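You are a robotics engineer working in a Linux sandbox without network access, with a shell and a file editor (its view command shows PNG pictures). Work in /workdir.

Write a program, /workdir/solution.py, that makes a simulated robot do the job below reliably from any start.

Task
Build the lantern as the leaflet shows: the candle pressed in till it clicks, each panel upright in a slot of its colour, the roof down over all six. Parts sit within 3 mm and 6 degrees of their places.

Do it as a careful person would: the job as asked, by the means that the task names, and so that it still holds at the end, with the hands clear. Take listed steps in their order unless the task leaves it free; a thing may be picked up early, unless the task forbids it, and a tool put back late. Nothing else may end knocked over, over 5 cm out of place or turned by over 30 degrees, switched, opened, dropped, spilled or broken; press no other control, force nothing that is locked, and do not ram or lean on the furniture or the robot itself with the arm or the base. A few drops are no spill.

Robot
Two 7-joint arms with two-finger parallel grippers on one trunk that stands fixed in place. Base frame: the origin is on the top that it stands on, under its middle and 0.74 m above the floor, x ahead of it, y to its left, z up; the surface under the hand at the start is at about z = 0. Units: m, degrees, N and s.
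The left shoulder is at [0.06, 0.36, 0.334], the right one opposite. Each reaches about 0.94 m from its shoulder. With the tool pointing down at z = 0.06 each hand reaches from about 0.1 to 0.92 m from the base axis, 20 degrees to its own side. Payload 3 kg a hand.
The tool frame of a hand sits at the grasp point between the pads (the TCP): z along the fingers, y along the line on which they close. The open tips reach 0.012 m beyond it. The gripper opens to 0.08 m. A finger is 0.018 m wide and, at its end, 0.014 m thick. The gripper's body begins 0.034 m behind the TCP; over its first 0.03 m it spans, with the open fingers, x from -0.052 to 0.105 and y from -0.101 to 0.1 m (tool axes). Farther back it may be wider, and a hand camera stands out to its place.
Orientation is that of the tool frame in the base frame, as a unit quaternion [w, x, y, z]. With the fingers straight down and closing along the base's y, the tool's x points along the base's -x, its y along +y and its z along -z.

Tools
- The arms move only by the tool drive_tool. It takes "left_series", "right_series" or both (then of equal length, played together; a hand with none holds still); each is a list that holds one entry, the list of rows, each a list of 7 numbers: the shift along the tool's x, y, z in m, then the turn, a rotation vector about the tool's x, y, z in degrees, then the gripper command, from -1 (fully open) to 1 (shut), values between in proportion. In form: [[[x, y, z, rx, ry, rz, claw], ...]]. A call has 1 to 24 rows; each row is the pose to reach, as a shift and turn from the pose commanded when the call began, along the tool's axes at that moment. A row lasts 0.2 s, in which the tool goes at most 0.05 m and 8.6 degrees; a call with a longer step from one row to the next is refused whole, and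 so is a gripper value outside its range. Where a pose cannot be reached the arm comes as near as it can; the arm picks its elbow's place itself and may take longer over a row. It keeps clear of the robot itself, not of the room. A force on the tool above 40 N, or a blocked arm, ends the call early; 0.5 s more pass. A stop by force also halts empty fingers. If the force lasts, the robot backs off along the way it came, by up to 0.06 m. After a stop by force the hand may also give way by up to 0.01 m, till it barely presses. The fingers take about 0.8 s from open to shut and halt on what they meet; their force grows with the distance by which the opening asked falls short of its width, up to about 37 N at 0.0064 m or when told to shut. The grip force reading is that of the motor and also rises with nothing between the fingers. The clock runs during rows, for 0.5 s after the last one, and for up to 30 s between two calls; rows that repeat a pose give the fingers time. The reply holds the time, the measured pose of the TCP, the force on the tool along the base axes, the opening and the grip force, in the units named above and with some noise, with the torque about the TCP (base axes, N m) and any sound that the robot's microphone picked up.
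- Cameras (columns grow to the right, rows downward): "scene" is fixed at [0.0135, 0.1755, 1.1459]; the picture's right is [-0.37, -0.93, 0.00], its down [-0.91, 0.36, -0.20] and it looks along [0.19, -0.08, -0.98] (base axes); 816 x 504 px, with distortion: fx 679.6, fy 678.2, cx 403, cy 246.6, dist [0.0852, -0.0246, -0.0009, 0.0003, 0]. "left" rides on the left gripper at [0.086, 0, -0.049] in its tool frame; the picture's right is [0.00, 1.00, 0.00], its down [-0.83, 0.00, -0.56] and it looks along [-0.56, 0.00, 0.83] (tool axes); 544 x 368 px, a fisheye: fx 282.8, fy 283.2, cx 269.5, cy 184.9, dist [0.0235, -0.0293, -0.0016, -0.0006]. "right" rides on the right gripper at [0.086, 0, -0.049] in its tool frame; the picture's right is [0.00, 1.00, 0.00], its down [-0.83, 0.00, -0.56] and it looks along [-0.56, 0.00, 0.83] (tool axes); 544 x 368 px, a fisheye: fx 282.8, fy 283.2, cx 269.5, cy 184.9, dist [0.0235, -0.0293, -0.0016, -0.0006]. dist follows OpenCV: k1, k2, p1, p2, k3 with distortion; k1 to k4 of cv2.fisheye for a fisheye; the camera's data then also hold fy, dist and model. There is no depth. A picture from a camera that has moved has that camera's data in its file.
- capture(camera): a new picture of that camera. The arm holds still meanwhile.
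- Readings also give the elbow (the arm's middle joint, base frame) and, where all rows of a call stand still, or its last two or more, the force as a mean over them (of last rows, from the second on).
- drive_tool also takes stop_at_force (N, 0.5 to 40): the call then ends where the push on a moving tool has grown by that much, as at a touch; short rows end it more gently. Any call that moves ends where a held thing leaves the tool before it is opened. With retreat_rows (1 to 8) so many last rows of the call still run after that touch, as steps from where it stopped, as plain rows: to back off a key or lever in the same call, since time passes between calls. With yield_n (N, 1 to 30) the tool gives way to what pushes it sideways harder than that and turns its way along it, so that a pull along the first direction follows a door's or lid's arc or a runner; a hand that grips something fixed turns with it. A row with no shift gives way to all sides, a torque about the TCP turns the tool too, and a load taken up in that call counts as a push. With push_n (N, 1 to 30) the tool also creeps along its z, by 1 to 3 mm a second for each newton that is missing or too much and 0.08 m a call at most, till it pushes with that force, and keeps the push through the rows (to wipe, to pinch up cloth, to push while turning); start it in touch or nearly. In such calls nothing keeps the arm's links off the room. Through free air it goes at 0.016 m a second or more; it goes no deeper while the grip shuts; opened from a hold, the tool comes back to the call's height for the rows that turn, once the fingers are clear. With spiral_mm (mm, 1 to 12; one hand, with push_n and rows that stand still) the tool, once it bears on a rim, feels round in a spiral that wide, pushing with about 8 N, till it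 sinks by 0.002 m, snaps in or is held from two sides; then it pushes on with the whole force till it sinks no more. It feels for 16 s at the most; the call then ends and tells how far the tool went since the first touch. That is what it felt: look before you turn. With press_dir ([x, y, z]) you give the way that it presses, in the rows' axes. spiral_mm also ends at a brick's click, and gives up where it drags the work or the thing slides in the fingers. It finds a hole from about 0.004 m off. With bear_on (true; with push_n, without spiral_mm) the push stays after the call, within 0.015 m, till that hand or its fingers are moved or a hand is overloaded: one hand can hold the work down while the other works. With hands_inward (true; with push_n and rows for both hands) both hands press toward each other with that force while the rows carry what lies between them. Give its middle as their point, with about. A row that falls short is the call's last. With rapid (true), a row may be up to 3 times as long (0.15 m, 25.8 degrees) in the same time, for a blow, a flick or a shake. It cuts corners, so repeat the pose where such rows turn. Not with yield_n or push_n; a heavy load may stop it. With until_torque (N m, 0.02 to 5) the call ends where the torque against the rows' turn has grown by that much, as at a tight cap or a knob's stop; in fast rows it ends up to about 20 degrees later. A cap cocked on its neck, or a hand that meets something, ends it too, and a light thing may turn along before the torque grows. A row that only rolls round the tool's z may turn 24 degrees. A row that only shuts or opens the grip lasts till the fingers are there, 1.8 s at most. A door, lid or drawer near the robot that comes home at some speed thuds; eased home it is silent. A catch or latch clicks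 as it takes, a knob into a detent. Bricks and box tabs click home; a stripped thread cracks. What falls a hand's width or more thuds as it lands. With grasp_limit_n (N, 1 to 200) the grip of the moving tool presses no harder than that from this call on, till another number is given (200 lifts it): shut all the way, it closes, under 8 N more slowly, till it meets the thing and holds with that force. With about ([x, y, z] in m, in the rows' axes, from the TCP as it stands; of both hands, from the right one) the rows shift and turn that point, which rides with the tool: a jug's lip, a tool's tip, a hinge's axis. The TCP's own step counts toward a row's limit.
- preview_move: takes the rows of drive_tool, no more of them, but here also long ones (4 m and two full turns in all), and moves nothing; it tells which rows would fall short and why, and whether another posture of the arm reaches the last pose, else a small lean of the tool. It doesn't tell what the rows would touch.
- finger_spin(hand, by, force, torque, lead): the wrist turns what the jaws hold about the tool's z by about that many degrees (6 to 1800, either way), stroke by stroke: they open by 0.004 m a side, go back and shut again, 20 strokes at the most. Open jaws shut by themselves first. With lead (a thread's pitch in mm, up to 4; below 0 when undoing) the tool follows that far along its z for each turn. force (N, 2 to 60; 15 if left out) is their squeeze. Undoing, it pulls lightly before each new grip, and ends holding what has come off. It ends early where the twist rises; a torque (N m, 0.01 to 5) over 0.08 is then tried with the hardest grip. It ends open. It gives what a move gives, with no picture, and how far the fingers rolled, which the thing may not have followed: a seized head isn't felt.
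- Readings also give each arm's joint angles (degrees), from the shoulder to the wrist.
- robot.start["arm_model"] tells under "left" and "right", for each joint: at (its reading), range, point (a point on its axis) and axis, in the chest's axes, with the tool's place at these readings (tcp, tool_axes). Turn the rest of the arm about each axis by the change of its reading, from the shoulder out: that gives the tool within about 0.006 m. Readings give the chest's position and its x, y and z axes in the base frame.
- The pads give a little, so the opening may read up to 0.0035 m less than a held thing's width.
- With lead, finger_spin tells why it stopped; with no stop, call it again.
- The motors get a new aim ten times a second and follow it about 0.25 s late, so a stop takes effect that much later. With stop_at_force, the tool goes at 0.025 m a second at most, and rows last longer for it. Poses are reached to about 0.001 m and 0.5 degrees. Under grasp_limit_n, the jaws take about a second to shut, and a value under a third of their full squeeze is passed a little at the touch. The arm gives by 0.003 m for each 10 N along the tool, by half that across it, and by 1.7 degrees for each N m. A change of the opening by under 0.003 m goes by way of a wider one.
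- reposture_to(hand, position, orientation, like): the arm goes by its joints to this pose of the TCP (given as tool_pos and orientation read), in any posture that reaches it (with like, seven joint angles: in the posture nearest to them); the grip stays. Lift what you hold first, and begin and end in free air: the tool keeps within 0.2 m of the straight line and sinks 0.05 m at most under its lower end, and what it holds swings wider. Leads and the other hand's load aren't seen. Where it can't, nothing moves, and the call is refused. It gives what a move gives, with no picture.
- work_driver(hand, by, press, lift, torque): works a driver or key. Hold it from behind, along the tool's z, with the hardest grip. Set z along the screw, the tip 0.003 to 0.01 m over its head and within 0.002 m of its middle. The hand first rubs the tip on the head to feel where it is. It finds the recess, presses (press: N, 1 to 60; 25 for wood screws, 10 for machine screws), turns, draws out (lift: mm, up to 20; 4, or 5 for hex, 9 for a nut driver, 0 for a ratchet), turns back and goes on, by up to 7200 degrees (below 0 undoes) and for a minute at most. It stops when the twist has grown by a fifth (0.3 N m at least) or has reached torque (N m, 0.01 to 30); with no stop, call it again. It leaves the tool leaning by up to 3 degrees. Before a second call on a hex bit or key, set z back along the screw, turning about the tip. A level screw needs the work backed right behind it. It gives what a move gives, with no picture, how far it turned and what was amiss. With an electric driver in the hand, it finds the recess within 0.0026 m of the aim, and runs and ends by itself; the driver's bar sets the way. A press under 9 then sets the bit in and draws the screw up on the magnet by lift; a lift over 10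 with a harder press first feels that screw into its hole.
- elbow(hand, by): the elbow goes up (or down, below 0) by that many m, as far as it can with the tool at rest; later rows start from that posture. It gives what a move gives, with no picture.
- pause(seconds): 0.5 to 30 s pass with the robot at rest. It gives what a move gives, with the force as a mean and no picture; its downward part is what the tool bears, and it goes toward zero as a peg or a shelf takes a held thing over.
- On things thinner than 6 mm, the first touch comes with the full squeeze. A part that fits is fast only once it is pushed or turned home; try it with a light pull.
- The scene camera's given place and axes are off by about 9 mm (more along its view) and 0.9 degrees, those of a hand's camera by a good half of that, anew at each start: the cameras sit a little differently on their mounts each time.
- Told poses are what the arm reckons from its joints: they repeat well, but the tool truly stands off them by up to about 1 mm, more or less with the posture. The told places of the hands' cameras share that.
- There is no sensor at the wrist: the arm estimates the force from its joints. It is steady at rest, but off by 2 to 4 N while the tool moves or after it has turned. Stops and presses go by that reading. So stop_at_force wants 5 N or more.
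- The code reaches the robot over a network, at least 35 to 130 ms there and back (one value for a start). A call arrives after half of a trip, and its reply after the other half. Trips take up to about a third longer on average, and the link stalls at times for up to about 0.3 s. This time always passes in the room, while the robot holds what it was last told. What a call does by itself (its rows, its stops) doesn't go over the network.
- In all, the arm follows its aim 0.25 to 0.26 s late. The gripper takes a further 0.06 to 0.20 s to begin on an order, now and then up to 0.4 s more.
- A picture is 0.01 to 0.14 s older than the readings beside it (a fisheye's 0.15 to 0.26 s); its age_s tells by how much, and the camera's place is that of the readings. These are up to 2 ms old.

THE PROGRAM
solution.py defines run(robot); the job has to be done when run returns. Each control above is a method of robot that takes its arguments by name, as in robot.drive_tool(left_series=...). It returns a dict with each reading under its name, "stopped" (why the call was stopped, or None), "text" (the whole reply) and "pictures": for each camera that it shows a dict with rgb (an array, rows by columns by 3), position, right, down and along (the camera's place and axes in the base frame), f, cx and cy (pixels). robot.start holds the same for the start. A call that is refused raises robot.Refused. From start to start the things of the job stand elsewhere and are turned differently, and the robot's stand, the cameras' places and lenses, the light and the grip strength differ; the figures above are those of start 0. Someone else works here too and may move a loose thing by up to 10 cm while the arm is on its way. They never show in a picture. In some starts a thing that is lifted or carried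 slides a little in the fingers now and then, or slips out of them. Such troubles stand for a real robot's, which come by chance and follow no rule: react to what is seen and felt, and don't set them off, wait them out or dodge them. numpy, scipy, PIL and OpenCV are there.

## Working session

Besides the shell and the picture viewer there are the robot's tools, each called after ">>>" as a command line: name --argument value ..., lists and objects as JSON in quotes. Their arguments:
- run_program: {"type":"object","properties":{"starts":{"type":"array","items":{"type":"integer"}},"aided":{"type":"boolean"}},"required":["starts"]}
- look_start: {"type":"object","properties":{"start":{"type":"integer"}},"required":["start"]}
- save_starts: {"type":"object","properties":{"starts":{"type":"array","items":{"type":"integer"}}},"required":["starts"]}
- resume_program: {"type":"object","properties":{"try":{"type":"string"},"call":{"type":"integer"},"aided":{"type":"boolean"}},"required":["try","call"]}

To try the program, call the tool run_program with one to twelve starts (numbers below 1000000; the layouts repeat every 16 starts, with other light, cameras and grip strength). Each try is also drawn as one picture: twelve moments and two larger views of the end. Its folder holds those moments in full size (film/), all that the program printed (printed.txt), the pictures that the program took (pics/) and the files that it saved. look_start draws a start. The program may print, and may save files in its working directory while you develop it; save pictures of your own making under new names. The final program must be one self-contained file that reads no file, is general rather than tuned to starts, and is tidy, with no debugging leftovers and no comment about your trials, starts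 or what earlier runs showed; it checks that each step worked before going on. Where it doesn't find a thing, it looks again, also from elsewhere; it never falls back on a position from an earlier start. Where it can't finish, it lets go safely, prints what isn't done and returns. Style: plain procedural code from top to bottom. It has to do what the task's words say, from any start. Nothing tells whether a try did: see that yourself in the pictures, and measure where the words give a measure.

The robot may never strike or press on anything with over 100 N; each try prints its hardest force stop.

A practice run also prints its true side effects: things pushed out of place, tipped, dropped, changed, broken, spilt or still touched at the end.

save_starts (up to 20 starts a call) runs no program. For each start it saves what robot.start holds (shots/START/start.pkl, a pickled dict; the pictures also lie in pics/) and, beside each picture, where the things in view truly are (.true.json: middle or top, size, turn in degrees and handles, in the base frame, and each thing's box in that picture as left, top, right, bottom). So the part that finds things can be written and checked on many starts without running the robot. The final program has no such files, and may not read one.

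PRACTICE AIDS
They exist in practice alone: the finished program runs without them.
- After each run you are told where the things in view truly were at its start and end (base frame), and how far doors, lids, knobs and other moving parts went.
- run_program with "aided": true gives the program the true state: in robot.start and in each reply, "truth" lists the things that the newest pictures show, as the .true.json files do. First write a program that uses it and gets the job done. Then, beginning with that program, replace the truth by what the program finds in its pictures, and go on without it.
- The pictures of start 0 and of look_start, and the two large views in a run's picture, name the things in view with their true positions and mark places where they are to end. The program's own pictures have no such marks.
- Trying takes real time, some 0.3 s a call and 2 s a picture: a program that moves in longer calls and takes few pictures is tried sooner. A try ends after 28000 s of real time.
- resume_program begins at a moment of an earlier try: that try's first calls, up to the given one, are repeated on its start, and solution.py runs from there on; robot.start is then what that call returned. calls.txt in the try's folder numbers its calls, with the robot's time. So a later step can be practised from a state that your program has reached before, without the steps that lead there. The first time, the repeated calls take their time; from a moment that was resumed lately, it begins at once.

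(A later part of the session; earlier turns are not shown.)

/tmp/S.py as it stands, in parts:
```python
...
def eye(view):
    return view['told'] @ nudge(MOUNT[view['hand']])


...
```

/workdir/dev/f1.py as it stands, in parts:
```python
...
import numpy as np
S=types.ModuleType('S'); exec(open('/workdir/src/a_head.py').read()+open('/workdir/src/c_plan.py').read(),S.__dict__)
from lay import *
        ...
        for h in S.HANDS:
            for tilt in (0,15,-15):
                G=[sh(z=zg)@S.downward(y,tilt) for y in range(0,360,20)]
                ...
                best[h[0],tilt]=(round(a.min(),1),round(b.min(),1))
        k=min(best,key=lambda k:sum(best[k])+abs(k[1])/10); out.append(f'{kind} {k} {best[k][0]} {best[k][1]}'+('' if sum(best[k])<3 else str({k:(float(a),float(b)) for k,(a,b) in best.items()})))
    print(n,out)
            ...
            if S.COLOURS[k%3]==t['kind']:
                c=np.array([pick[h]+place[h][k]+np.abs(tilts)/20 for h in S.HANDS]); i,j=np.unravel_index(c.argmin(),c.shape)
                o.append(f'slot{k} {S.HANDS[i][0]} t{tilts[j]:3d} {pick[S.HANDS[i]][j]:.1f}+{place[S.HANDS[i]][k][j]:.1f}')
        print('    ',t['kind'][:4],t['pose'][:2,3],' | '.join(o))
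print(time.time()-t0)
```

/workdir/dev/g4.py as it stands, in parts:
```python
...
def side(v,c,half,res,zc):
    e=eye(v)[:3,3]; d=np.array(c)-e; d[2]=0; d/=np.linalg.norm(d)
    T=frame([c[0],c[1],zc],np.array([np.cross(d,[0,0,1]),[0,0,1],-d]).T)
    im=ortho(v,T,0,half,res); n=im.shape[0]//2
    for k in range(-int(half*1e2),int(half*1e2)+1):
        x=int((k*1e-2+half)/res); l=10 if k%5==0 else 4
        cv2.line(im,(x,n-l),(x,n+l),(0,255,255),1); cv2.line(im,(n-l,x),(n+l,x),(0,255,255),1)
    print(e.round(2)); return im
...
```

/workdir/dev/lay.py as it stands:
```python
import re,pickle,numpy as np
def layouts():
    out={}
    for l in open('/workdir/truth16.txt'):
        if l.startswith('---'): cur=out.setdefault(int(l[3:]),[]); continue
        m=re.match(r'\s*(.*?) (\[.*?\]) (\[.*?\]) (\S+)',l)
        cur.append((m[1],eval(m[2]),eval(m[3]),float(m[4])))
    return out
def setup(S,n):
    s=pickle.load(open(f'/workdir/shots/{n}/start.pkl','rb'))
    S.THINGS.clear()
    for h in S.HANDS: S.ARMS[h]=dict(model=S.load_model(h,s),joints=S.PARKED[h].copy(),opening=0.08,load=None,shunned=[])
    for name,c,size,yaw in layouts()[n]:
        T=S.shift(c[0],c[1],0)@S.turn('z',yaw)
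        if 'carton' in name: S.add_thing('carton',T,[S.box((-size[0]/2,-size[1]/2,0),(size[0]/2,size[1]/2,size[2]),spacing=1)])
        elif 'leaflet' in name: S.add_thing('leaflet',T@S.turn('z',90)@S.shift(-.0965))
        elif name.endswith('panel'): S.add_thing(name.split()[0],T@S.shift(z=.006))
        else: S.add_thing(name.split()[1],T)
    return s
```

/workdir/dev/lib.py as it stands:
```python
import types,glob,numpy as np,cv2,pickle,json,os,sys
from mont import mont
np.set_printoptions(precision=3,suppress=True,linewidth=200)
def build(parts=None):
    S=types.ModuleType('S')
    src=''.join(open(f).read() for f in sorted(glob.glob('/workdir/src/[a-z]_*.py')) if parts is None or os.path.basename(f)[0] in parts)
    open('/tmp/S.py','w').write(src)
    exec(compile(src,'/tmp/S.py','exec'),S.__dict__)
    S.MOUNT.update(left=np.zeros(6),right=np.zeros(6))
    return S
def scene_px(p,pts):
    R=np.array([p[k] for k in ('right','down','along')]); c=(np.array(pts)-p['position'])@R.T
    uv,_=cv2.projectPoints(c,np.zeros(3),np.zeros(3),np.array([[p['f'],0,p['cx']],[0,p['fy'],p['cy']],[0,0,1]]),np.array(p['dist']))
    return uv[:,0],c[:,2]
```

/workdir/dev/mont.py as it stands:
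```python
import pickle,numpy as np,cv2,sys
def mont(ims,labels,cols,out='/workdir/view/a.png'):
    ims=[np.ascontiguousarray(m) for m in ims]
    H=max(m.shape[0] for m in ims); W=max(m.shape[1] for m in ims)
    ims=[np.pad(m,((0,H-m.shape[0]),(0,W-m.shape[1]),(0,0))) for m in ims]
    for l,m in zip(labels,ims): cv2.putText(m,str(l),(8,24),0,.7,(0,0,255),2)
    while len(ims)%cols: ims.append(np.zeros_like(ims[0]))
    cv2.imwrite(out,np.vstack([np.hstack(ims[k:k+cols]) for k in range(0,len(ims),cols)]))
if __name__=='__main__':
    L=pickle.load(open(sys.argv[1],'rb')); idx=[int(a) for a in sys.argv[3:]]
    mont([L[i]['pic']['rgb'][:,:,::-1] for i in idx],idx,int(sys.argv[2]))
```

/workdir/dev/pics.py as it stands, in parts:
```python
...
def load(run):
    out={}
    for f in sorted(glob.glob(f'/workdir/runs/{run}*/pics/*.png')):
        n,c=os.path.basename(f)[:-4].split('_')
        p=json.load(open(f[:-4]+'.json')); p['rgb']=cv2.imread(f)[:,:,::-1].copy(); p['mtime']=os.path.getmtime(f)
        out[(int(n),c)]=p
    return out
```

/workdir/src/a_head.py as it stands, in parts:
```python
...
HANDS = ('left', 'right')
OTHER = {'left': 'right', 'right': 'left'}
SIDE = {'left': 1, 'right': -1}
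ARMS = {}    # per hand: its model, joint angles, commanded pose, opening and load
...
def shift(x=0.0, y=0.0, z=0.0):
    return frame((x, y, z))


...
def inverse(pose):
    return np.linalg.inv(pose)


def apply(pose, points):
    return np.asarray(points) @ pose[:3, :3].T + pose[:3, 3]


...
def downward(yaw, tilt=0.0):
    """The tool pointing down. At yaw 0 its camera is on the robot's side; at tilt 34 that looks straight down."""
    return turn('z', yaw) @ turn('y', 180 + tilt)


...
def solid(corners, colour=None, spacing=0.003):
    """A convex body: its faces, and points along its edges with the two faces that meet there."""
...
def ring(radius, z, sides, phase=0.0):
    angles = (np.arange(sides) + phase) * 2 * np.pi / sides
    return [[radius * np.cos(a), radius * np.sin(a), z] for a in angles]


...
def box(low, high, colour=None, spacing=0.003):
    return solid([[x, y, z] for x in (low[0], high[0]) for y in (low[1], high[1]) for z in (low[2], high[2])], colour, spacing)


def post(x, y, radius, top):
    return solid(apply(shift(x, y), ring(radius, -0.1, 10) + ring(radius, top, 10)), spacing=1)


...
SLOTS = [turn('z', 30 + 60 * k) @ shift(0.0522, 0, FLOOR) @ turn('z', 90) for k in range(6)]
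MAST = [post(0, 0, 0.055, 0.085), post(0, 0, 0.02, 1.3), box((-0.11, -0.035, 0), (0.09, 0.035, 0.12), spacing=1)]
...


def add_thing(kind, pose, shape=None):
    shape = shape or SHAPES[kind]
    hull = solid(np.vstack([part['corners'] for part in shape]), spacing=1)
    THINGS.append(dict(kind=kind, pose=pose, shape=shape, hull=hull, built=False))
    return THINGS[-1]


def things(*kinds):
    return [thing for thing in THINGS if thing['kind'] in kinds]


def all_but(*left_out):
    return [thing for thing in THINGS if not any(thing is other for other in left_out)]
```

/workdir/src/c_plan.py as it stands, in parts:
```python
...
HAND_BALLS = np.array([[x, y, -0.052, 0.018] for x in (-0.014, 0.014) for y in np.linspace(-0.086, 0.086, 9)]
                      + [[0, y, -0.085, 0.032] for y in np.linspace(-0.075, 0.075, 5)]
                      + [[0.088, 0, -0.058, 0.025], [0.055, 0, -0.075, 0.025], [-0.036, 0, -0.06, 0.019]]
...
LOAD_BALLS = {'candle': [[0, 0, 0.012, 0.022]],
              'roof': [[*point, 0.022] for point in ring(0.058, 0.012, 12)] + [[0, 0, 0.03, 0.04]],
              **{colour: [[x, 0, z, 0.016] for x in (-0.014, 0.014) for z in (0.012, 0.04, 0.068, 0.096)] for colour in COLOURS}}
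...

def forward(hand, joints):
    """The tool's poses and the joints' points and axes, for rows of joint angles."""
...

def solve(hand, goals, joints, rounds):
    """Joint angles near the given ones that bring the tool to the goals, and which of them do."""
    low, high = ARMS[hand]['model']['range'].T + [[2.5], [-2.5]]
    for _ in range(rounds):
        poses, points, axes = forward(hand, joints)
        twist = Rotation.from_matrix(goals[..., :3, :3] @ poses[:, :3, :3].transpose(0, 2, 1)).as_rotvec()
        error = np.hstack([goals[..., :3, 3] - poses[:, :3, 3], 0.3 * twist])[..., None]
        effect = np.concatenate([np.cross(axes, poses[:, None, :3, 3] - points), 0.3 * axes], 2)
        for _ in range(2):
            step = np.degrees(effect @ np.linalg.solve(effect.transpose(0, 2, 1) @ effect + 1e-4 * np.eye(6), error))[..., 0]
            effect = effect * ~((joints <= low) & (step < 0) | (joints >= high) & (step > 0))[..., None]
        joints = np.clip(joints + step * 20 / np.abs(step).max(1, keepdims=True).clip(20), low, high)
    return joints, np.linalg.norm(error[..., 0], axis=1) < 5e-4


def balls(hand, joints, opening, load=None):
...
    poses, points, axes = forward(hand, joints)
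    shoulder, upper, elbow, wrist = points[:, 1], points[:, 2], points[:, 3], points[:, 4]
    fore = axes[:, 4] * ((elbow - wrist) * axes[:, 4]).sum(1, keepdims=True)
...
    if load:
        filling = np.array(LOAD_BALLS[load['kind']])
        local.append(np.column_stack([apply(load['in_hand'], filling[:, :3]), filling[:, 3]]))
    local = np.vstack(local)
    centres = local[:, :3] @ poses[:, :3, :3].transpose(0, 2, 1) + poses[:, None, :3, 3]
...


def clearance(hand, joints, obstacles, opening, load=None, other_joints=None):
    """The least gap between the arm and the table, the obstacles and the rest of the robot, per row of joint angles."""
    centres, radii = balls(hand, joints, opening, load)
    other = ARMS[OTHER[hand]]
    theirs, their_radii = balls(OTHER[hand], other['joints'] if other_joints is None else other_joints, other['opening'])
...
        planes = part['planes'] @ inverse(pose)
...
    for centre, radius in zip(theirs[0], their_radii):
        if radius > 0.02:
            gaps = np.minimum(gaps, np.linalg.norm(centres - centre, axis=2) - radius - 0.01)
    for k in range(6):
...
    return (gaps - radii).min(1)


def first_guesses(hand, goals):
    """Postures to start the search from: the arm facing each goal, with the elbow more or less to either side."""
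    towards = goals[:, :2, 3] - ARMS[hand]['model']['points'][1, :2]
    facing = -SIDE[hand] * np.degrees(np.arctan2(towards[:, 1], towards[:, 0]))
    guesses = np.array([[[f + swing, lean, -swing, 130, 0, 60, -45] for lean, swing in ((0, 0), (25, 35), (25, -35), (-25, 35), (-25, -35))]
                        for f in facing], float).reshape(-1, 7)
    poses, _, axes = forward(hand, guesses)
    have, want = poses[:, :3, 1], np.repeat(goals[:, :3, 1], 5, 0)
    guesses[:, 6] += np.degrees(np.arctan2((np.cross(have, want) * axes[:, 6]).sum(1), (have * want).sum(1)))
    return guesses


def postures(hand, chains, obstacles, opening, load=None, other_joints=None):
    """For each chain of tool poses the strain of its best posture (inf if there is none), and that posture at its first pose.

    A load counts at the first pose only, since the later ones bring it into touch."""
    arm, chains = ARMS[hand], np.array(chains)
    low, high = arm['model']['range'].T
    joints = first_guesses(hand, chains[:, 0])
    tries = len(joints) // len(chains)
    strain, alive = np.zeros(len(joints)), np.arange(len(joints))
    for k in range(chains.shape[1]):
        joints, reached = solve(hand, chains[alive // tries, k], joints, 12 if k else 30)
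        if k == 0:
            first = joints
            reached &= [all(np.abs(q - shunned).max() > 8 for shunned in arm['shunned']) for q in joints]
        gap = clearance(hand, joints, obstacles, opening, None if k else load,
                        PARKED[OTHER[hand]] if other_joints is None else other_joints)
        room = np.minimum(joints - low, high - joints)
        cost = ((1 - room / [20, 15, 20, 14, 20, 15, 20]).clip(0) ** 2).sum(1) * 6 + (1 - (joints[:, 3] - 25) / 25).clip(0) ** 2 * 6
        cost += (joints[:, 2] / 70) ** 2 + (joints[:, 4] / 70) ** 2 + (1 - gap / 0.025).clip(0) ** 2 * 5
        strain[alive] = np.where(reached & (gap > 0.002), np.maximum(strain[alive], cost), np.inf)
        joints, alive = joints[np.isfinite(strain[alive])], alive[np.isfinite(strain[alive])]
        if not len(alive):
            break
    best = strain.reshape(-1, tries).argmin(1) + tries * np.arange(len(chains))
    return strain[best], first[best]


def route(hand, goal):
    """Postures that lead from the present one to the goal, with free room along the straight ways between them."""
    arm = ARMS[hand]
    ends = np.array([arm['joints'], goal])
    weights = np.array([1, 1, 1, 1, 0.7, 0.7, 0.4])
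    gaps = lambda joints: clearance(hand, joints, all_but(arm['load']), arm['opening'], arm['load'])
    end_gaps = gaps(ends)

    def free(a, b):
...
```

View /workdir/view/a.png

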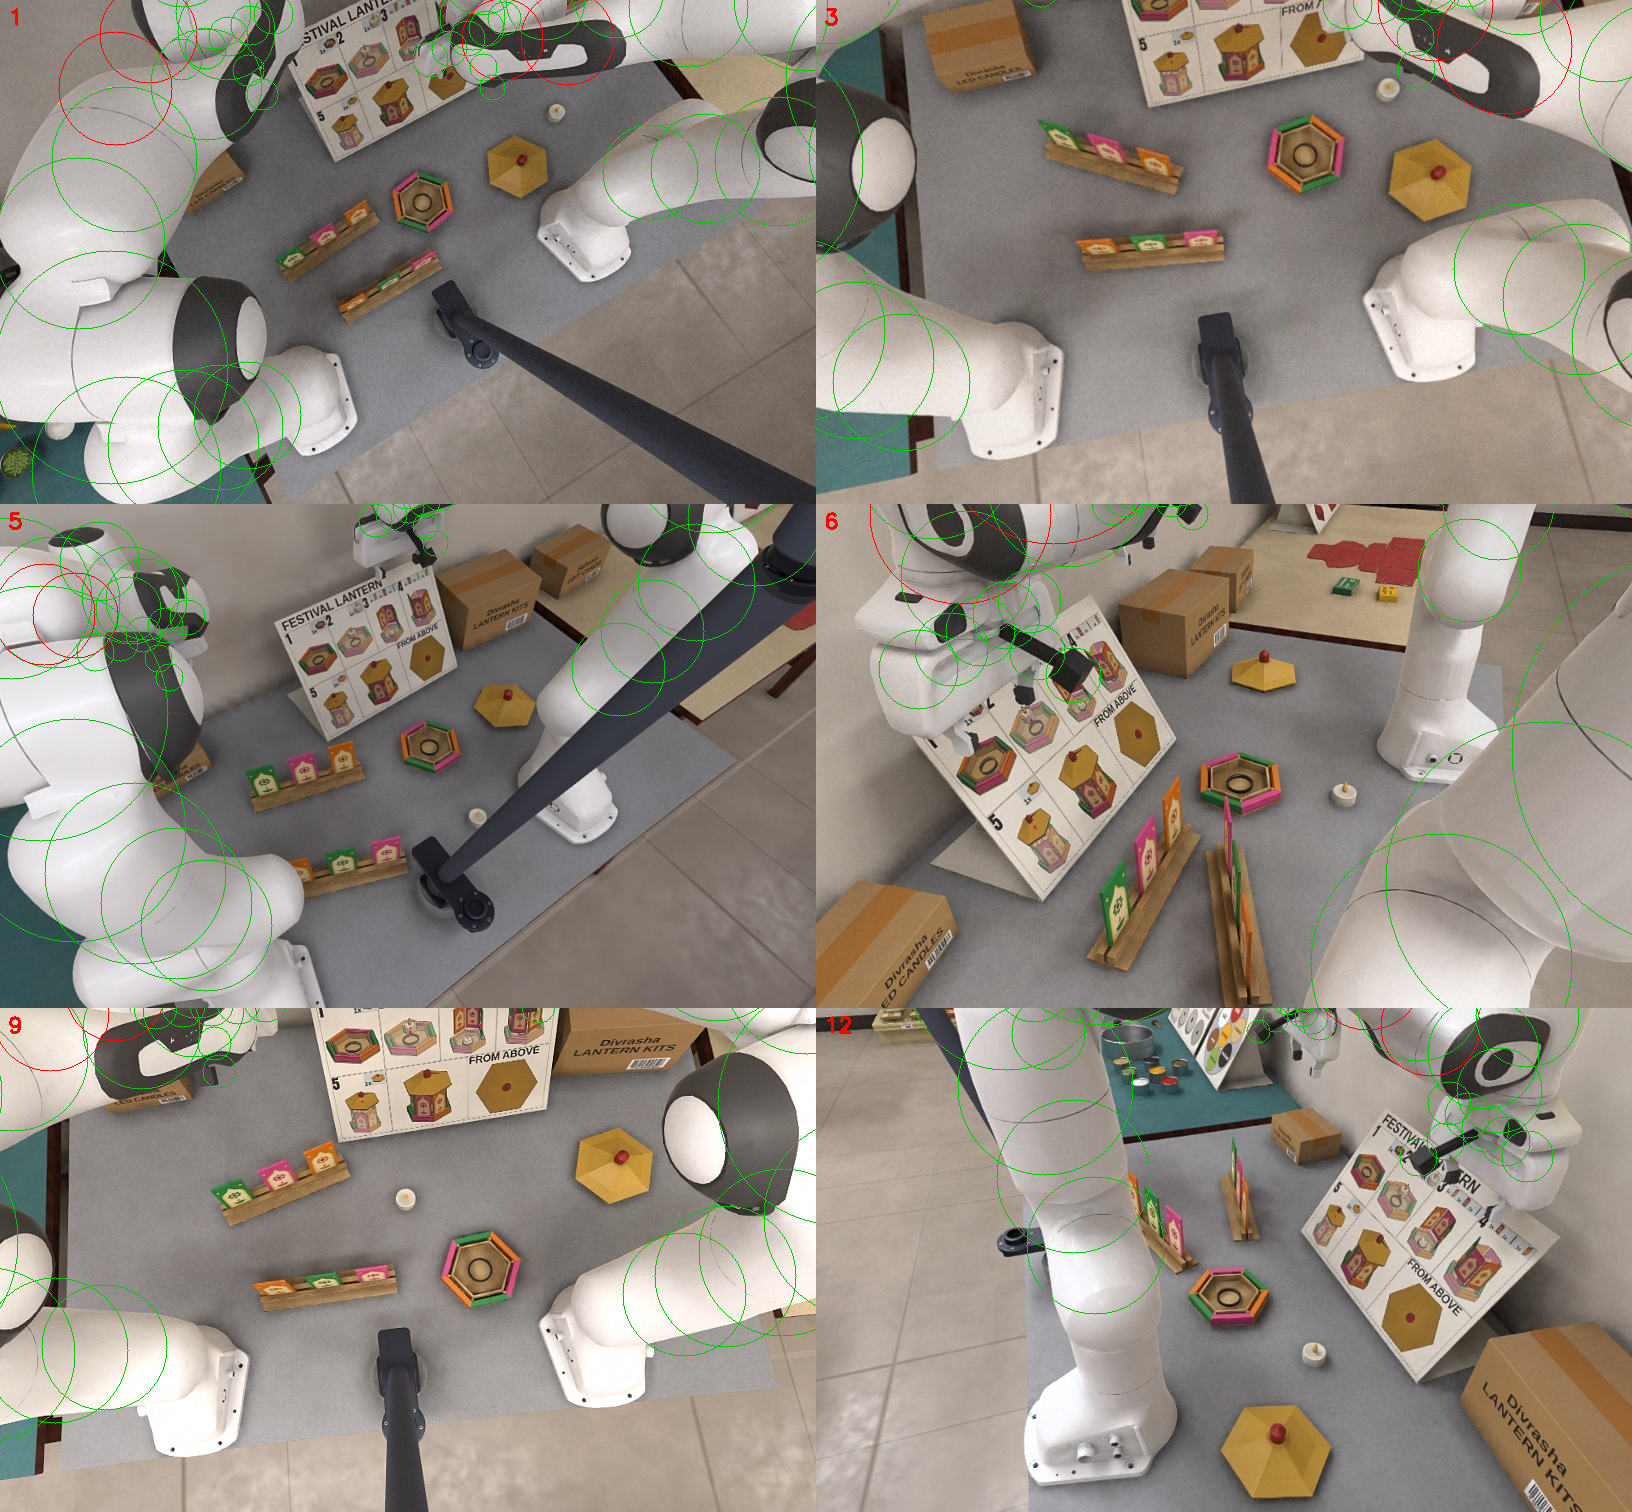

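```bash
cd /workdir/src && python - <<'EOF'
s=open('c_plan.py').read()
a=s.index('def balls('); b=s.index('def first_guesses(')
s=s[:a]+'''def balls(hand, joints, opening, load=None):
    """Centres and radii of balls that fill the arm, from the shoulder out, then the hand and its load."""
    poses, points, axes = forward(hand, joints)
    shoulder, upper, elbow, wrist = points[:, 1], points[:, 2], points[:, 3], points[:, 4]
    fore = axes[:, 4] * ((elbow - wrist) * axes[:, 4]).sum(1, keepdims=True)
    inward = -SIDE[hand] * axes[:, 5]
    arm = [(shoulder - [0, 0, z], 0.065) for z in (0.1, 0.17)] + [(shoulder + s * axes[:, 1], 0.065) for s in (-0.06, 0, 0.06)]
    arm += [(shoulder + t * (upper - shoulder), 0.065) for t in (0.3, 0.55, 0.8)] + [(elbow + s * axes[:, 3], 0.065) for s in (-0.05, 0.05)]
    arm += [(wrist + t * fore, 0.062) for t in (0.8, 0.6)] + [(wrist + t * fore + 0.08 * inward, 0.04) for t in (0.45, 0.3, 0.15)]
    arm += [(wrist + s * inward, 0.052) for s in (-0.005, 0.075)]
    local = [HAND_BALLS] + [[[0, s * (opening / 2 + 0.006), 0.002, 0.01], [0, s * (opening / 2 + 0.01), -0.02, 0.014]] for s in (-1, 1)]
    if load:
        filling = np.array(LOAD_BALLS[load['kind']])
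        local.append(np.column_stack([apply(load['in_hand'], filling[:, :3]), filling[:, 3]]))
    local = np.vstack(local)
    centres = local[:, :3] @ poses[:, :3, :3].transpose(0, 2, 1) + poses[:, None, :3, 3]
    return np.hstack([np.stack([centre for centre, _ in arm], 1), centres]), np.r_[[radius for _, radius in arm], local[:, 3]]


def clearance(hand, joints, obstacles, opening, load=None, other_joints=None):
    """The least gap between the arm and the table, the obstacles and the rest of the robot, per row of joint angles."""
    centres, radii = balls(hand, joints, opening, load)
    other = ARMS[OTHER[hand]]
    theirs, their_radii = balls(OTHER[hand], other['joints'] if other_joints is None else other_joints, other['opening'])
    gaps = np.where(np.arange(len(radii)) < 5, np.inf, centres[..., 2] + 0.01)
    for part, pose in [(part, np.eye(4)) for part in FIXTURES] + [(thing['hull'], thing['pose']) for thing in obstacles]:
        planes = part['planes'] @ inverse(pose)
        gaps[:, 5:] = np.minimum(gaps[:, 5:], (centres[:, 5:] @ planes[:, :3].T + planes[:, 3]).max(2))
    for centre, radius in zip(theirs[0], their_radii):
        if radius > 0.02:
            gaps = np.minimum(gaps, np.linalg.norm(centres - centre, axis=2) - radius - 0.01)
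    for k in range(6):
        gaps[:, 12:] = np.minimum(gaps[:, 12:], np.linalg.norm(centres[:, 12:] - centres[:, k, None], axis=2) - radii[k])
    return (gaps - radii).min(1)


'''+s[b:]
s=s.replace("[-0.036, 0, -0.06, 0.019], [0, 0, -0.135, 0.055]])","[-0.036, 0, -0.06, 0.019]]\n                      + [[0, 0, z, 0.05] for z in (-0.135, -0.19, -0.24)])")
s=s.replace("np.array([-80.0, -25, 0, 130, 0, 65, -45])","np.array([-75.0, -5, 0, 115, 0, 70, -45])")
open('c_plan.py','w').write(s)
s=open('a_head.py').read()
a=s.index('MAST ='); b=s.index('def add_thing')
s=s[:a]+'''MAST = [post(0, 0, 0.055, 0.085), post(0, 0, 0.02, 1.3), box((-0.11, -0.035, 0), (0.09, 0.035, 0.12), spacing=1)]
FEET = [solid([[0.06 + s * x, side * y, z] for s in (-1, 1) for x, y, z in
               ((0.097, 0.205, 0), (0.07, 0.435, 0), (0.06, 0.235, 0.085), (0.06, 0.3, 0.145), (0.06, 0.42, 0.145))], spacing=1) for side in (-1, 1)]
FIXTURES = MAST + FEET + [box((0.72, -2, -1), (2, 2, 2), spacing=9)]


'''+s[b:]
open('a_head.py','w').write(s)
EOF
cd /workdir/dev && cat > f2.py <<'EOF'
from lib import *; from lay import *
S=build('abc')
ims=[]
for n in (3,6,9,12):
    s=setup(S,n); p=s['pictures']['scene']; im=p['rgb'][:,:,::-1].copy()
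    for h in S.HANDS:
        c,r=S.balls(h,np.array(s[h+'_joint angles']),0.08); uv,z=scene_px(p,c[0])
        for k,(u,zz,rr) in enumerate(zip(uv,z,r)):
            if zz>0.1 and rr>.024 and np.abs(u).max()<2000: cv2.circle(im,tuple(int(a) for a in u),int(rr/zz*p['f']),(0,200,0),1)
    for f in S.FEET+S.MAST[::2]:
        uv,z=scene_px(p,f['corners'].clip([-9,-9,0],9))
        if z.min()>.1: cv2.polylines(im,[cv2.convexHull(uv.astype(np.int32))],True,(0,0,255),1)
    ims.append(im)
mont(ims,(3,6,9,12),2)
print([S.forward(h,S.PARKED[h])[0][0][:3,3] for h in S.HANDS])
# random-seed exploration: vertical tool near own shoulder
s=setup(S,0); rng=np.random.default_rng(0); h='right'
low,high=S.ARMS[h]['model']['range'].T
for z in (0.02,0.053,0.113,0.25):
  for r in (.18,.21,.24,.27,.30):
    best=[]
    for yaw in (0,90,180,270):
        G=S.shift(.06+r,-.36,z)@S.downward(yaw)
        q,ok=S.solve(h,G,rng.uniform(low,high,(300,7)),60); q=q[ok]
        if not len(q): continue
        gap=S.clearance(h,q,[],0.03); room=np.minimum(q-low,high-q)
        sc=np.minimum((room/[2,1.5,2,1,2,1.5,2]).min(1),gap*500); k=sc.argmax(); best.append((round(sc[k],1),yaw,q[k].round(0).tolist(),round(gap[k],3)))
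    print(z,r,max(best) if best else None)
EOF
timeout 500 python f2.py
```

```text
[array([0.198, 0.873, 0.395]), array([ 0.198, -0.874,  0.395])]
0.02 0.18 (np.float64(9.0), 180, [21.0, 17.0, -4.0, 165.0, 144.0, 2.0, 53.0], np.float64(0.018))
0.02 0.21 (np.float64(9.0), 270, [30.0, 17.0, -8.0, 165.0, 123.0, 3.0, -11.0], np.float64(0.018))
0.02 0.24 (np.float64(9.0), 270, [-1.0, 21.0, -12.0, 155.0, -138.0, -6.0, -144.0], np.float64(0.018))
0.02 0.27 (np.float64(9.0), 270, [17.0, 22.0, -33.0, 160.0, -97.0, -12.0, -187.0], np.float64(0.018))
0.02 0.3 (np.float64(9.0), 270, [-16.0, 27.0, 27.0, 145.0, 130.0, -16.0, -33.0], np.float64(0.018))
0.053 0.18 (np.float64(7.6), 180, [9.0, 9.0, -24.0, 166.0, -144.0, -6.0, -51.0], np.float64(0.051))
0.053 0.21 (np.float64(12.1), 180, [17.0, 12.0, -31.0, 162.0, -139.0, -10.0, -54.0], np.float64(0.051))
0.053 0.24 (np.float64(13.0), 270, [-23.0, 16.0, 36.0, 157.0, 136.0, -14.0, -36.0], np.float64(0.051))
0.053 0.27 (np.float64(10.9), 180, [-22.0, 19.0, 32.0, 150.0, 142.0, -17.0, 45.0], np.float64(0.051))
0.053 0.3 (np.float64(10.7), 0, [-81.0, -46.0, 106.0, 163.0, 89.0, 43.0, -57.0], np.float64(0.026))
0.113 0.18 (np.float64(5.3), 270, [108.0, 11.0, -119.0, 166.0, -153.0, -21.0, -127.0], np.float64(0.011))
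0.113 0.21 (np.float64(6.8), 270, [93.0, -11.0, -83.0, 161.0, 150.0, -23.0, -51.0], np.float64(0.036))
0.113 0.24 (np.float64(5.8), 270, [-112.0, -11.0, 104.0, 156.0, -152.0, -24.0, -124.0], np.float64(0.071))
0.113 0.27 (np.float64(4.6), 270, [128.0, -13.0, -120.0, 150.0, 153.0, -26.0, -58.0], np.float64(0.101))
0.113 0.3 (np.float64(6.4), 0, [-64.0, -43.0, 85.0, 168.0, 72.0, 46.0, -47.0], np.float64(0.016))
0.25 0.18 None
0.25 0.21 None
0.25 0.24 (np.float64(3.1), 180, [-122.0, 94.0, 122.0, 171.0, -59.0, 99.0, -130.0], np.float64(0.017))
0.25 0.27 (np.float64(7.4), 180, [-119.0, 88.0, 120.0, 167.0, -61.0, 95.0, -130.0], np.float64(0.032))
0.25 0.3 (np.float64(11.8), 90, [65.0, -81.0, -63.0, 162.0, -61.0, 89.0, -41.0], np.float64(0.049))
```

View /workdir/view/a.png

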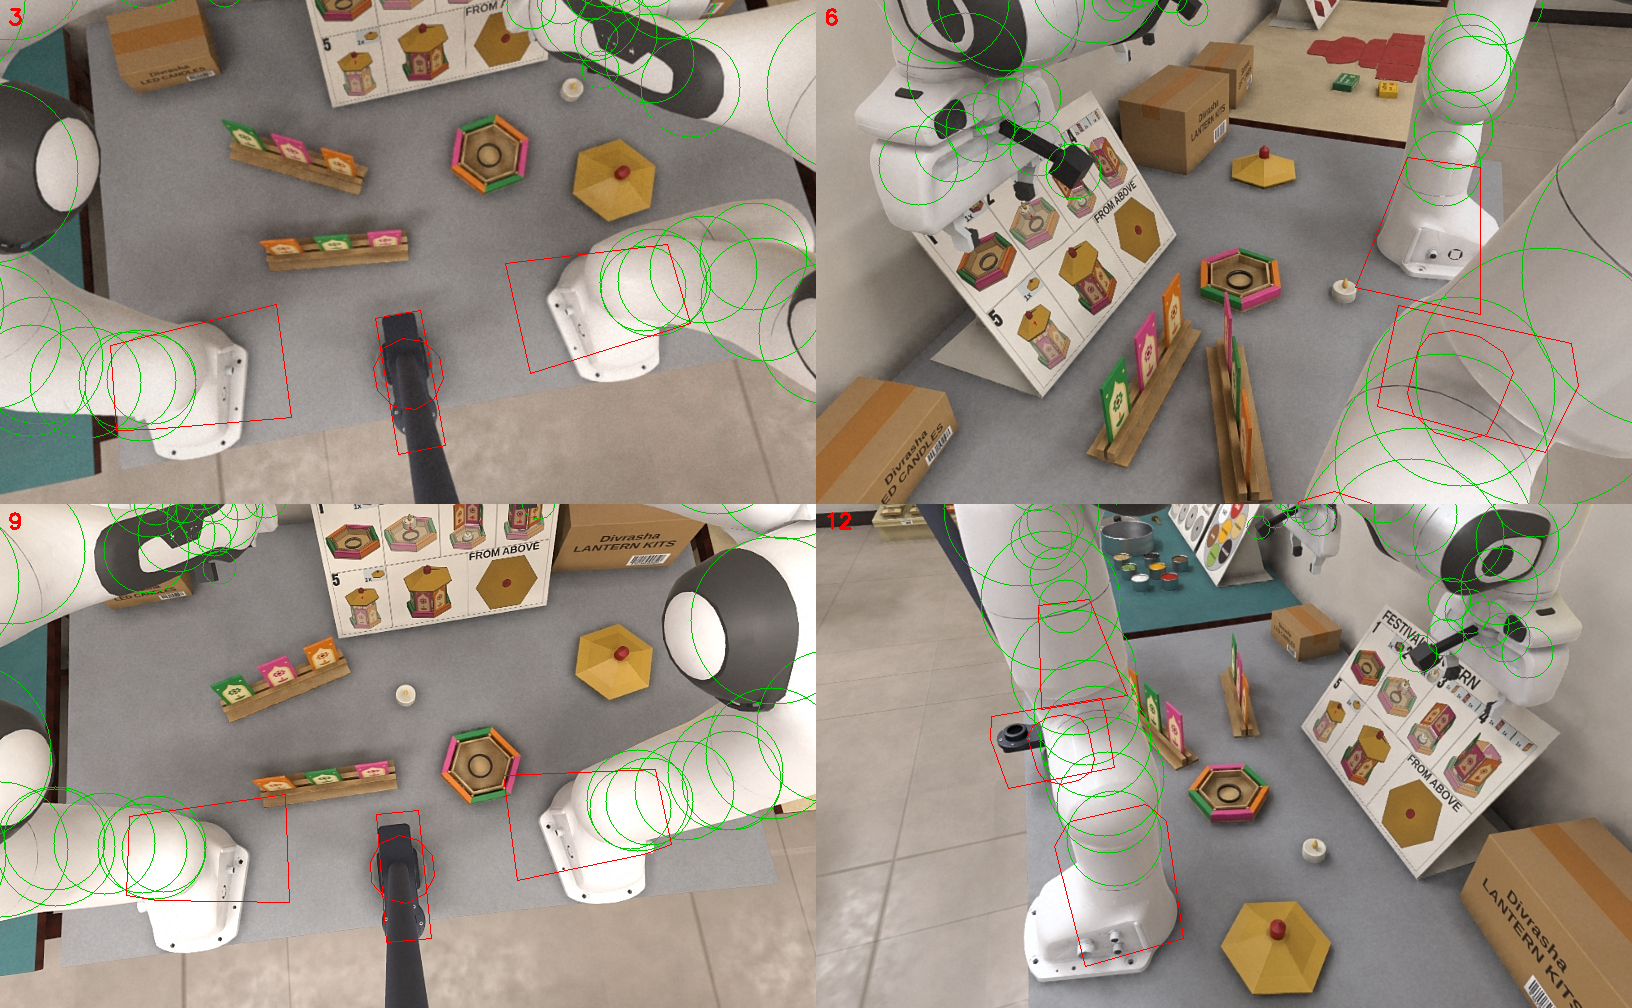

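```bash
cd /workdir/src && python - <<'EOF'
s=open('a_head.py').read()
a=s.index('FEET ='); b=s.index('FIXTURES =')
s=s[:a]+'''FEET = [solid(apply(shift(0.06, y), ring(0.076, 0, 12) + ring(0.064, 0.145, 12) + [[x, s * 0.098, 0] for x in (-0.155, -0.03) for s in (-1, 1)]),
              spacing=1) for y in (-0.36, 0.36)]
'''+s[b:]
open('a_head.py','w').write(s)
s=open('c_plan.py').read()
a=s.index('def solve('); b=s.index('def balls(')
s=s[:a]+'''def cramp(hand, joints):
    """Per joint, from 0 to 1, how near it is to its upper limit, and from 0 to -1 to its lower one."""
    low, high = ARMS[hand]['model']['range'].T
    return (1 - (high - joints) / [20, 15, 20, 14, 20, 15, 20]).clip(0) - (1 - (joints - low) / [20, 15, 20, 45, 20, 25, 20]).clip(0)


def solve(hand, goals, joints, rounds, ease=0.0):
    """Joint angles near the given ones that bring the tool to the goals, and which of them do; with ease, they shun their limits."""
    low, high = ARMS[hand]['model']['range'].T + [[2.5], [-2.5]]
    for k in range(rounds):
        poses, points, axes = forward(hand, joints)
        twist = Rotation.from_matrix(goals[..., :3, :3] @ poses[:, :3, :3].transpose(0, 2, 1)).as_rotvec()
        error = np.hstack([goals[..., :3, 3] - poses[:, :3, 3], 0.3 * twist])[..., None]
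        effect = np.concatenate([np.cross(axes, poses[:, None, :3, 3] - points), 0.3 * axes], 2)
        drift = -np.radians(ease * (k < rounds - 5) * cramp(hand, joints))[..., None]
        for _ in range(2):
            jacobian = effect.transpose(0, 2, 1)
            step = np.degrees(drift + effect @ np.linalg.solve(jacobian @ effect + 1e-4 * np.eye(6), error - jacobian @ drift))[..., 0]
            movable = ~((joints <= low) & (step < 0) | (joints >= high) & (step > 0))[..., None]
            effect, drift = effect * movable, drift * movable
        joints = np.clip(joints + step * 20 / np.abs(step).max(1, keepdims=True).clip(20), low, high)
    return joints, np.linalg.norm(error[..., 0], axis=1) < 5e-4


'''+s[b:]
a=s.index('def first_guesses('); b=s.index('def route(')
s=s[:a]+'''def first_guesses(hand, goals):
    """Postures to start the search from: the arm facing each goal, with the elbow more or less to either side."""
    towards = goals[:, :2, 3] - ARMS[hand]['model']['points'][1, :2]
    facing = -SIDE[hand] * np.degrees(np.arctan2(towards[:, 1], towards[:, 0]))
    elbows = [(0, 0)] + [(lean, s * swing) for lean, swing in ((35, 30), (-25, 30), (-40, 70)) for s in (-1, 1)]
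    guesses = np.array([[f + swing, lean, -swing, 130, 0, 60, -45] for f in facing for lean, swing in elbows], float)
    poses, _, axes = forward(hand, guesses)
    have, want = poses[:, :3, 1], np.repeat(goals[:, :3, 1], len(elbows), 0)
    guesses[:, 6] += np.degrees(np.arctan2((np.cross(have, want) * axes[:, 6]).sum(1), (have * want).sum(1)))
    return guesses


def postures(hand, chains, obstacles, opening, load=None, other_joints=None):
    """For each chain of tool poses the strain of its best posture (inf if there is none), and that posture at its first pose.

    A load counts at the first pose only, since the later ones bring it into touch."""
    chains = np.array(chains)
    joints = first_guesses(hand, chains[:, 0])
    tries = len(joints) // len(chains)
    strain, alive = np.zeros(len(joints)), np.arange(len(joints))
    for k in range(chains.shape[1]):
        joints, reached = solve(hand, chains[alive // tries, k], joints, 10 if k else 28, ease=0 if k else 8)
        if k == 0:
            first = joints
            for shunned in ARMS[hand]['shunned']:
                reached &= np.abs(joints - shunned).max(1) > 8
        gap = clearance(hand, joints, obstacles, opening, None if k else load, PARKED if other_joints is None else other_joints)
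        cost = 6 * (cramp(hand, joints) ** 2).sum(1) + ((joints[:, [2, 4]] / 70) ** 2).sum(1) + 5 * (1 - gap / 0.02).clip(0) ** 2
        strain[alive] = np.where(reached & (gap > 0.002), np.maximum(strain[alive], cost), np.inf)
        joints, alive = joints[np.isfinite(strain[alive])], alive[np.isfinite(strain[alive])]
        if not len(alive):
            break
    best = strain.reshape(-1, tries).argmin(1) + tries * np.arange(len(chains))
    return strain[best], first[best]


'''+s[b:]
s=s.replace("PARKED = {hand: np.array([-75.0, -5, 0, 115, 0, 70, -45]) for hand in HANDS}","PARKED = np.array([-75.0, -5, 0, 120, 0, 65, -45])")
open('c_plan.py','w').write(s)
EOF
cd /workdir/dev && sed -i 's/S.PARKED\[h\]/S.PARKED/g' lay.py f1.py f2.py && python - <<'EOF'
s=open('f1.py').read()
s=s.replace("S=types.ModuleType('S'); exec(open('/workdir/src/a_head.py').read()+open('/workdir/src/c_plan.py').read(),S.__dict__)","from lib import *; S=build('abc')")
s=s.replace("for tilt in (0,15,-15):","for tilt in (0,15,-15,28,-28)+((40,) if kind=='roof' else ()):")
s=s.replace("+('' if sum(best[k])<3 else str({k:(float(a),float(b)) for k,(a,b) in best.items()}))","")
s=s.replace("        print('    ',t['kind']","        if worst>3: print('    ',t['kind']").replace("        o=[]\n","        o=[]; worst=0\n").replace("i,j=np.unravel_index(c.argmin(),c.shape)","i,j=np.unravel_index(c.argmin(),c.shape); worst=max(worst,c.min())")
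open('f1.py','w').write(s)
EOF
timeout 550 python f1.py
```

```text
left [0.2  0.87 0.36] [0.48 0.5  0.35] [0.4806, 0.5003, 0.3496]
right [ 0.2  -0.87  0.36] [0.52 0.04 0.24] [0.5211, 0.0386, 0.2435]
0 ["candle ('l', 0) 1.1 0.0", "roof ('l', -15) 0.0 0.0"]
     gree [0.25 0.29] slot0 l t  0 inf+0.0 | slot3 l t  0 inf+0.0
     oran [0.25 0.37] slot2 l t  0 inf+0.0 | slot5 l t  0 inf+0.0
1 ["candle ('r', 28) 0.1 0.0", "roof ('l', -15) 0.3 0.0"]
     oran [0.14 0.17] slot2 l t  0 inf+0.0 | slot5 l t  0 inf+0.0
2 ["candle ('l', 0) 0.1 0.0", "roof ('l', -15) 0.1 0.0"]
     oran [0.29 0.34] slot2 l t  0 inf+0.0 | slot5 l t  0 inf+0.0
3 ["candle ('r', 15) 0.0 0.0", "roof ('r', 40) 0.3 0.0"]
4 ["candle ('r', 0) 0.1 0.2", "roof ('l', 15) 0.0 0.0"]
     gree [0.27 0.3 ] slot0 l t  0 inf+0.0 | slot3 l t  0 inf+inf
     gree [0.4  0.31] slot0 r t  0 0.0+0.0 | slot3 r t 24 2.5+0.9
     oran [0.3  0.38] slot2 r t 12 3.6+0.4 | slot5 r t 12 3.6+0.5
     pink [0.23 0.22] slot1 r t 24 0.6+0.8 | slot4 l t 36 6.4+10.9
5 ["candle ('l', 15) 0.8 0.0", "roof ('l', -28) 0.3 0.0"]
     gree [0.14 0.14] slot0 r t 24 3.2+0.8 | slot3 r t 24 3.2+0.8
     oran [0.17 0.22] slot2 r t-12 3.0+0.7 | slot5 r t 24 3.2+5.3
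6 ["candle ('l', 0) 0.3 0.0", "roof ('r', 0) 0.0 0.9"]
     oran [0.22 0.2 ] slot2 r t  0 0.0+0.0 | slot5 r t  0 0.0+5.2
7 ["candle ('l', 28) 1.8 0.0", "roof ('r', 28) 0.0 0.0"]
     gree [0.19 0.11] slot0 r t 12 0.3+1.3 | slot3 l t 24 1.0+0.9
     oran [0.21 0.19] slot2 l t 24 6.6+0.8 | slot5 r t 12 0.3+1.3
8 ["candle ('l', 0) 0.1 0.2", "roof ('r', 40) 0.3 0.0"]
     gree [0.23 0.12] slot0 l t 24 0.6+1.0 | slot3 l t 24 0.6+1.2
     gree [0.35 0.26] slot0 l t 24 1.0+1.0 | slot3 l t 24 1.0+1.2
     oran [0.22 0.21] slot2 r t  0 0.0+5.4 | slot5 l t  0 inf+inf
     oran [0.37 0.08] slot2 l t  0 0.0+0.0 | slot5 l t  0 0.0+inf
     pink [0.25 0.04] slot1 l t  0 0.0+0.0 | slot4 r t 36 2.6+2.2
     pink [0.36 0.17] slot1 l t  0 0.7+0.0 | slot4 r t 24 0.6+5.0
9 ["candle ('l', 0) 0.1 0.2", "roof ('l', -28) 0.5 0.3"]
     gree [0.17 0.11] slot0 r t 24 1.0+10.7 | slot3 l t 24 1.0+0.8
     gree [0.35 0.26] slot0 r t 24 0.4+10.7 | slot3 l t 12 1.6+0.3
     oran [0.17 0.2 ] slot2 l t 24 7.4+2.9 | slot5 r t 24 4.7+3.5
     pink [0.18 0.03] slot1 l t  0 0.6+inf | slot4 l t 12 0.0+0.3
     pink [0.38 0.18] slot1 l t  0 0.2+inf | slot4 l t  0 0.2+0.3
10 ["candle ('r', 15) 0.0 0.0", "roof ('r', 40) 2.5 0.0"]
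     gree [0.27 0.28] slot0 r t 24 1.7+1.9 | slot3 r t  0 1.6+0.2
     oran [0.25 0.37] slot2 l t  0 inf+0.0 | slot5 l t  0 inf+0.0
11 ["candle ('l', -15) 1.1 0.0", "roof ('l', -28) 0.3 0.0"]
     oran [0.31 0.24] slot2 r t 12 0.0+3.2 | slot5 r t  0 0.0+0.0
12 ["candle ('l', 0) 0.1 0.0", "roof ('r', 40) 0.0 0.0"]
     oran [0.15 0.14] slot2 r t 12 2.4+1.2 | slot5 r t 24 2.3+0.8
13 ["candle ('l', 0) 0.7 0.0", "roof ('l', 40) 3.5 0.0"]
     oran [0.27 0.23] slot2 r t 24 1.1+1.1 | slot5 r t  0 0.0+0.0
14 ["candle ('l', 15) 0.1 0.0", "roof ('r', 15) 0.1 0.8"]
     gree [0.23 0.16] slot0 r t 12 0.0+1.3 | slot3 r t 12 0.0+2.7
     oran [0.21 0.24] slot2 r t  0 1.1+2.2 | slot5 r t-12 2.7+6.0
15 ["candle ('l', -15) 0.3 0.0", "roof ('r', 40) 0.0 0.0"]
     gree [0.14 0.01] slot0 l t  0 2.1+inf | slot3 l t  0 2.1+0.0
     gree [0.27 0.18] slot0 l t  0 10.4+inf | slot3 l t 24 1.2+0.8
     oran [0.12 0.09] slot2 l t 24 0.8+1.1 | slot5 l t 24 0.8+1.8
     pink [ 0.16 -0.07] slot1 l t 24 1.1+0.9 | slot4 r t 24 0.7+1.2
4.167757511138916
```

```bash
cd /workdir/dev && cat > f3.py <<'EOF'
from lib import *; from lay import *
S=build('abc'); sh=S.shift
rng=np.random.default_rng(0)
parks={'out':np.array([-75.,-5,0,120,0,65,-45]),'q3':np.array([0.,-10,-75,120,0,65,-45]),'q3b':np.array([20.,-25,-95,120,0,65,-45]),'q3c':np.array([-20.,-25,-55,120,0,65,-45])}
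for n,xy in ((0,(.25,.29)),(0,(.25,.37)),(1,(.14,.17)),(2,(.29,.34)),(4,(.27,.3)),(10,(.25,.37)),(9,(.17,.2))):
    setup(S,n); t=min(S.things(*S.COLOURS),key=lambda t:np.linalg.norm(t['pose'][:2,3]-xy))
    for h in S.HANDS:
        low,high=S.ARMS[h]['model']['range'].T; out=[]
        for tilt in (0,12,24,36,48,60,-12,-24,-36):
            G=np.repeat([t['pose']@sh(z=.107)@S.downward(y,tilt) for y in (0,180)],80,0)
            q,ok=S.solve(h,G,rng.uniform(low,high,(160,7)),60,ease=8); q2,ok2=S.solve(h,sh(z=.04)@G,q,12); ok&=ok2; q,q2=q[ok],q2[ok]
            if not len(q): continue
            best=(-9,)
            for name,pk in parks.items():
                if h=='left' and name!='out': continue
                gap=np.minimum(*[S.clearance(h,x,S.all_but(t),0.03,None,pk) for x in (q,q2)]); room=np.minimum(*[np.minimum(x-low,high-x) for x in (q,q2)])
                sc=np.minimum((room/[2,1.5,2,1,2,1.5,2]).min(1),gap*500); k=sc.argmax(); best=max(best,(round(float(sc[k]),1),tilt,name,q[k].round(0).astype(int).tolist()))
            out.append(best)
        print(n,xy,h,[(o[1],o[0]) for o in out if o[0]>0],max(out))
EOF
timeout 550 python f3.py
```

```text
0 (0.25, 0.29) left [(0, 1.7), (12, 3.0), (24, 3.9), (36, 0.2), (-12, 1.3)] (3.9, 24, 'out', [87, -34, -82, 166, 147, -19, -51])
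0 (0.25, 0.29) right [(0, 12.5), (12, 11.0), (24, 6.6), (36, 0.2), (-12, 2.7)] (12.5, 0, 'q3c', [19, 78, 79, 93, -79, 78, 17])
0 (0.25, 0.37) left [(0, 1.7), (12, 1.7), (60, 8.4), (-12, 1.7)] (8.4, 60, 'out', [-119, -84, 99, 165, 81, 140, -19])
0 (0.25, 0.37) right [(0, 2.9), (12, 3.0), (24, 4.3), (36, 0.2), (-12, 2.7)] (4.3, 24, 'q3c', [-154, -72, -116, 88, -78, 43, -161])
1 (0.14, 0.17) left [(0, 1.7), (12, 3.2), (36, 0.2), (-12, 1.7)] (3.2, 12, 'out', [62, -9, -17, 171, -149, -11, -75])
1 (0.14, 0.17) right [(0, 12.5), (12, 11.0), (24, 6.6), (36, 0.2), (-12, 2.7)] (12.5, 0, 'q3b', [7, 78, 84, 123, -84, 78, 38])
2 (0.29, 0.34) left [(0, 1.7), (12, 1.2), (-12, 1.2)] (1.7, 0, 'out', [-97, -13, 92, 159, -146, -24, 51])
2 (0.29, 0.34) right [(0, 13.0), (12, 11.0), (24, 6.6), (36, 0.2), (-12, 11.0)] (13.0, 0, 'q3c', [30, 77, 73, 75, -73, 77, -167])
4 (0.27, 0.3) left [(0, 1.7), (12, 1.7), (-12, 1.7)] (1.7, 12, 'out', [113, 25, -95, 161, -147, -24, 53])
4 (0.27, 0.3) right [(0, 12.5), (12, 11.0), (24, 6.6), (36, 0.2), (-12, 2.7)] (12.5, 0, 'q3c', [25, 65, 64, 89, -62, 67, -143])
10 (0.25, 0.37) left [(0, 1.7), (12, 2.7), (24, 2.5), (-12, 1.7), (-24, 2.5)] (2.7, 12, 'out', [-15, -2, -15, 167, -147, -21, -135])
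10 (0.25, 0.37) right [(0, 4.0), (12, 6.2), (24, 6.6), (36, 0.2), (-12, 2.7)] (6.6, 24, 'q3c', [33, 60, 49, 91, -47, 31, -191])
9 (0.17, 0.2) left [(0, 1.7), (12, 2.8), (24, 2.8), (36, 0.2), (-12, 2.9)] (2.9, -12, 'out', [51, -9, -22, 171, -146, -13, 89])
9 (0.17, 0.2) right [(0, 13.5), (12, 11.0), (24, 6.6), (36, 0.2), (-12, 8.4), (-24, 0.2)] (13.5, 0, 'q3b', [17, 48, 64, 119, -57, 52, -157])
```

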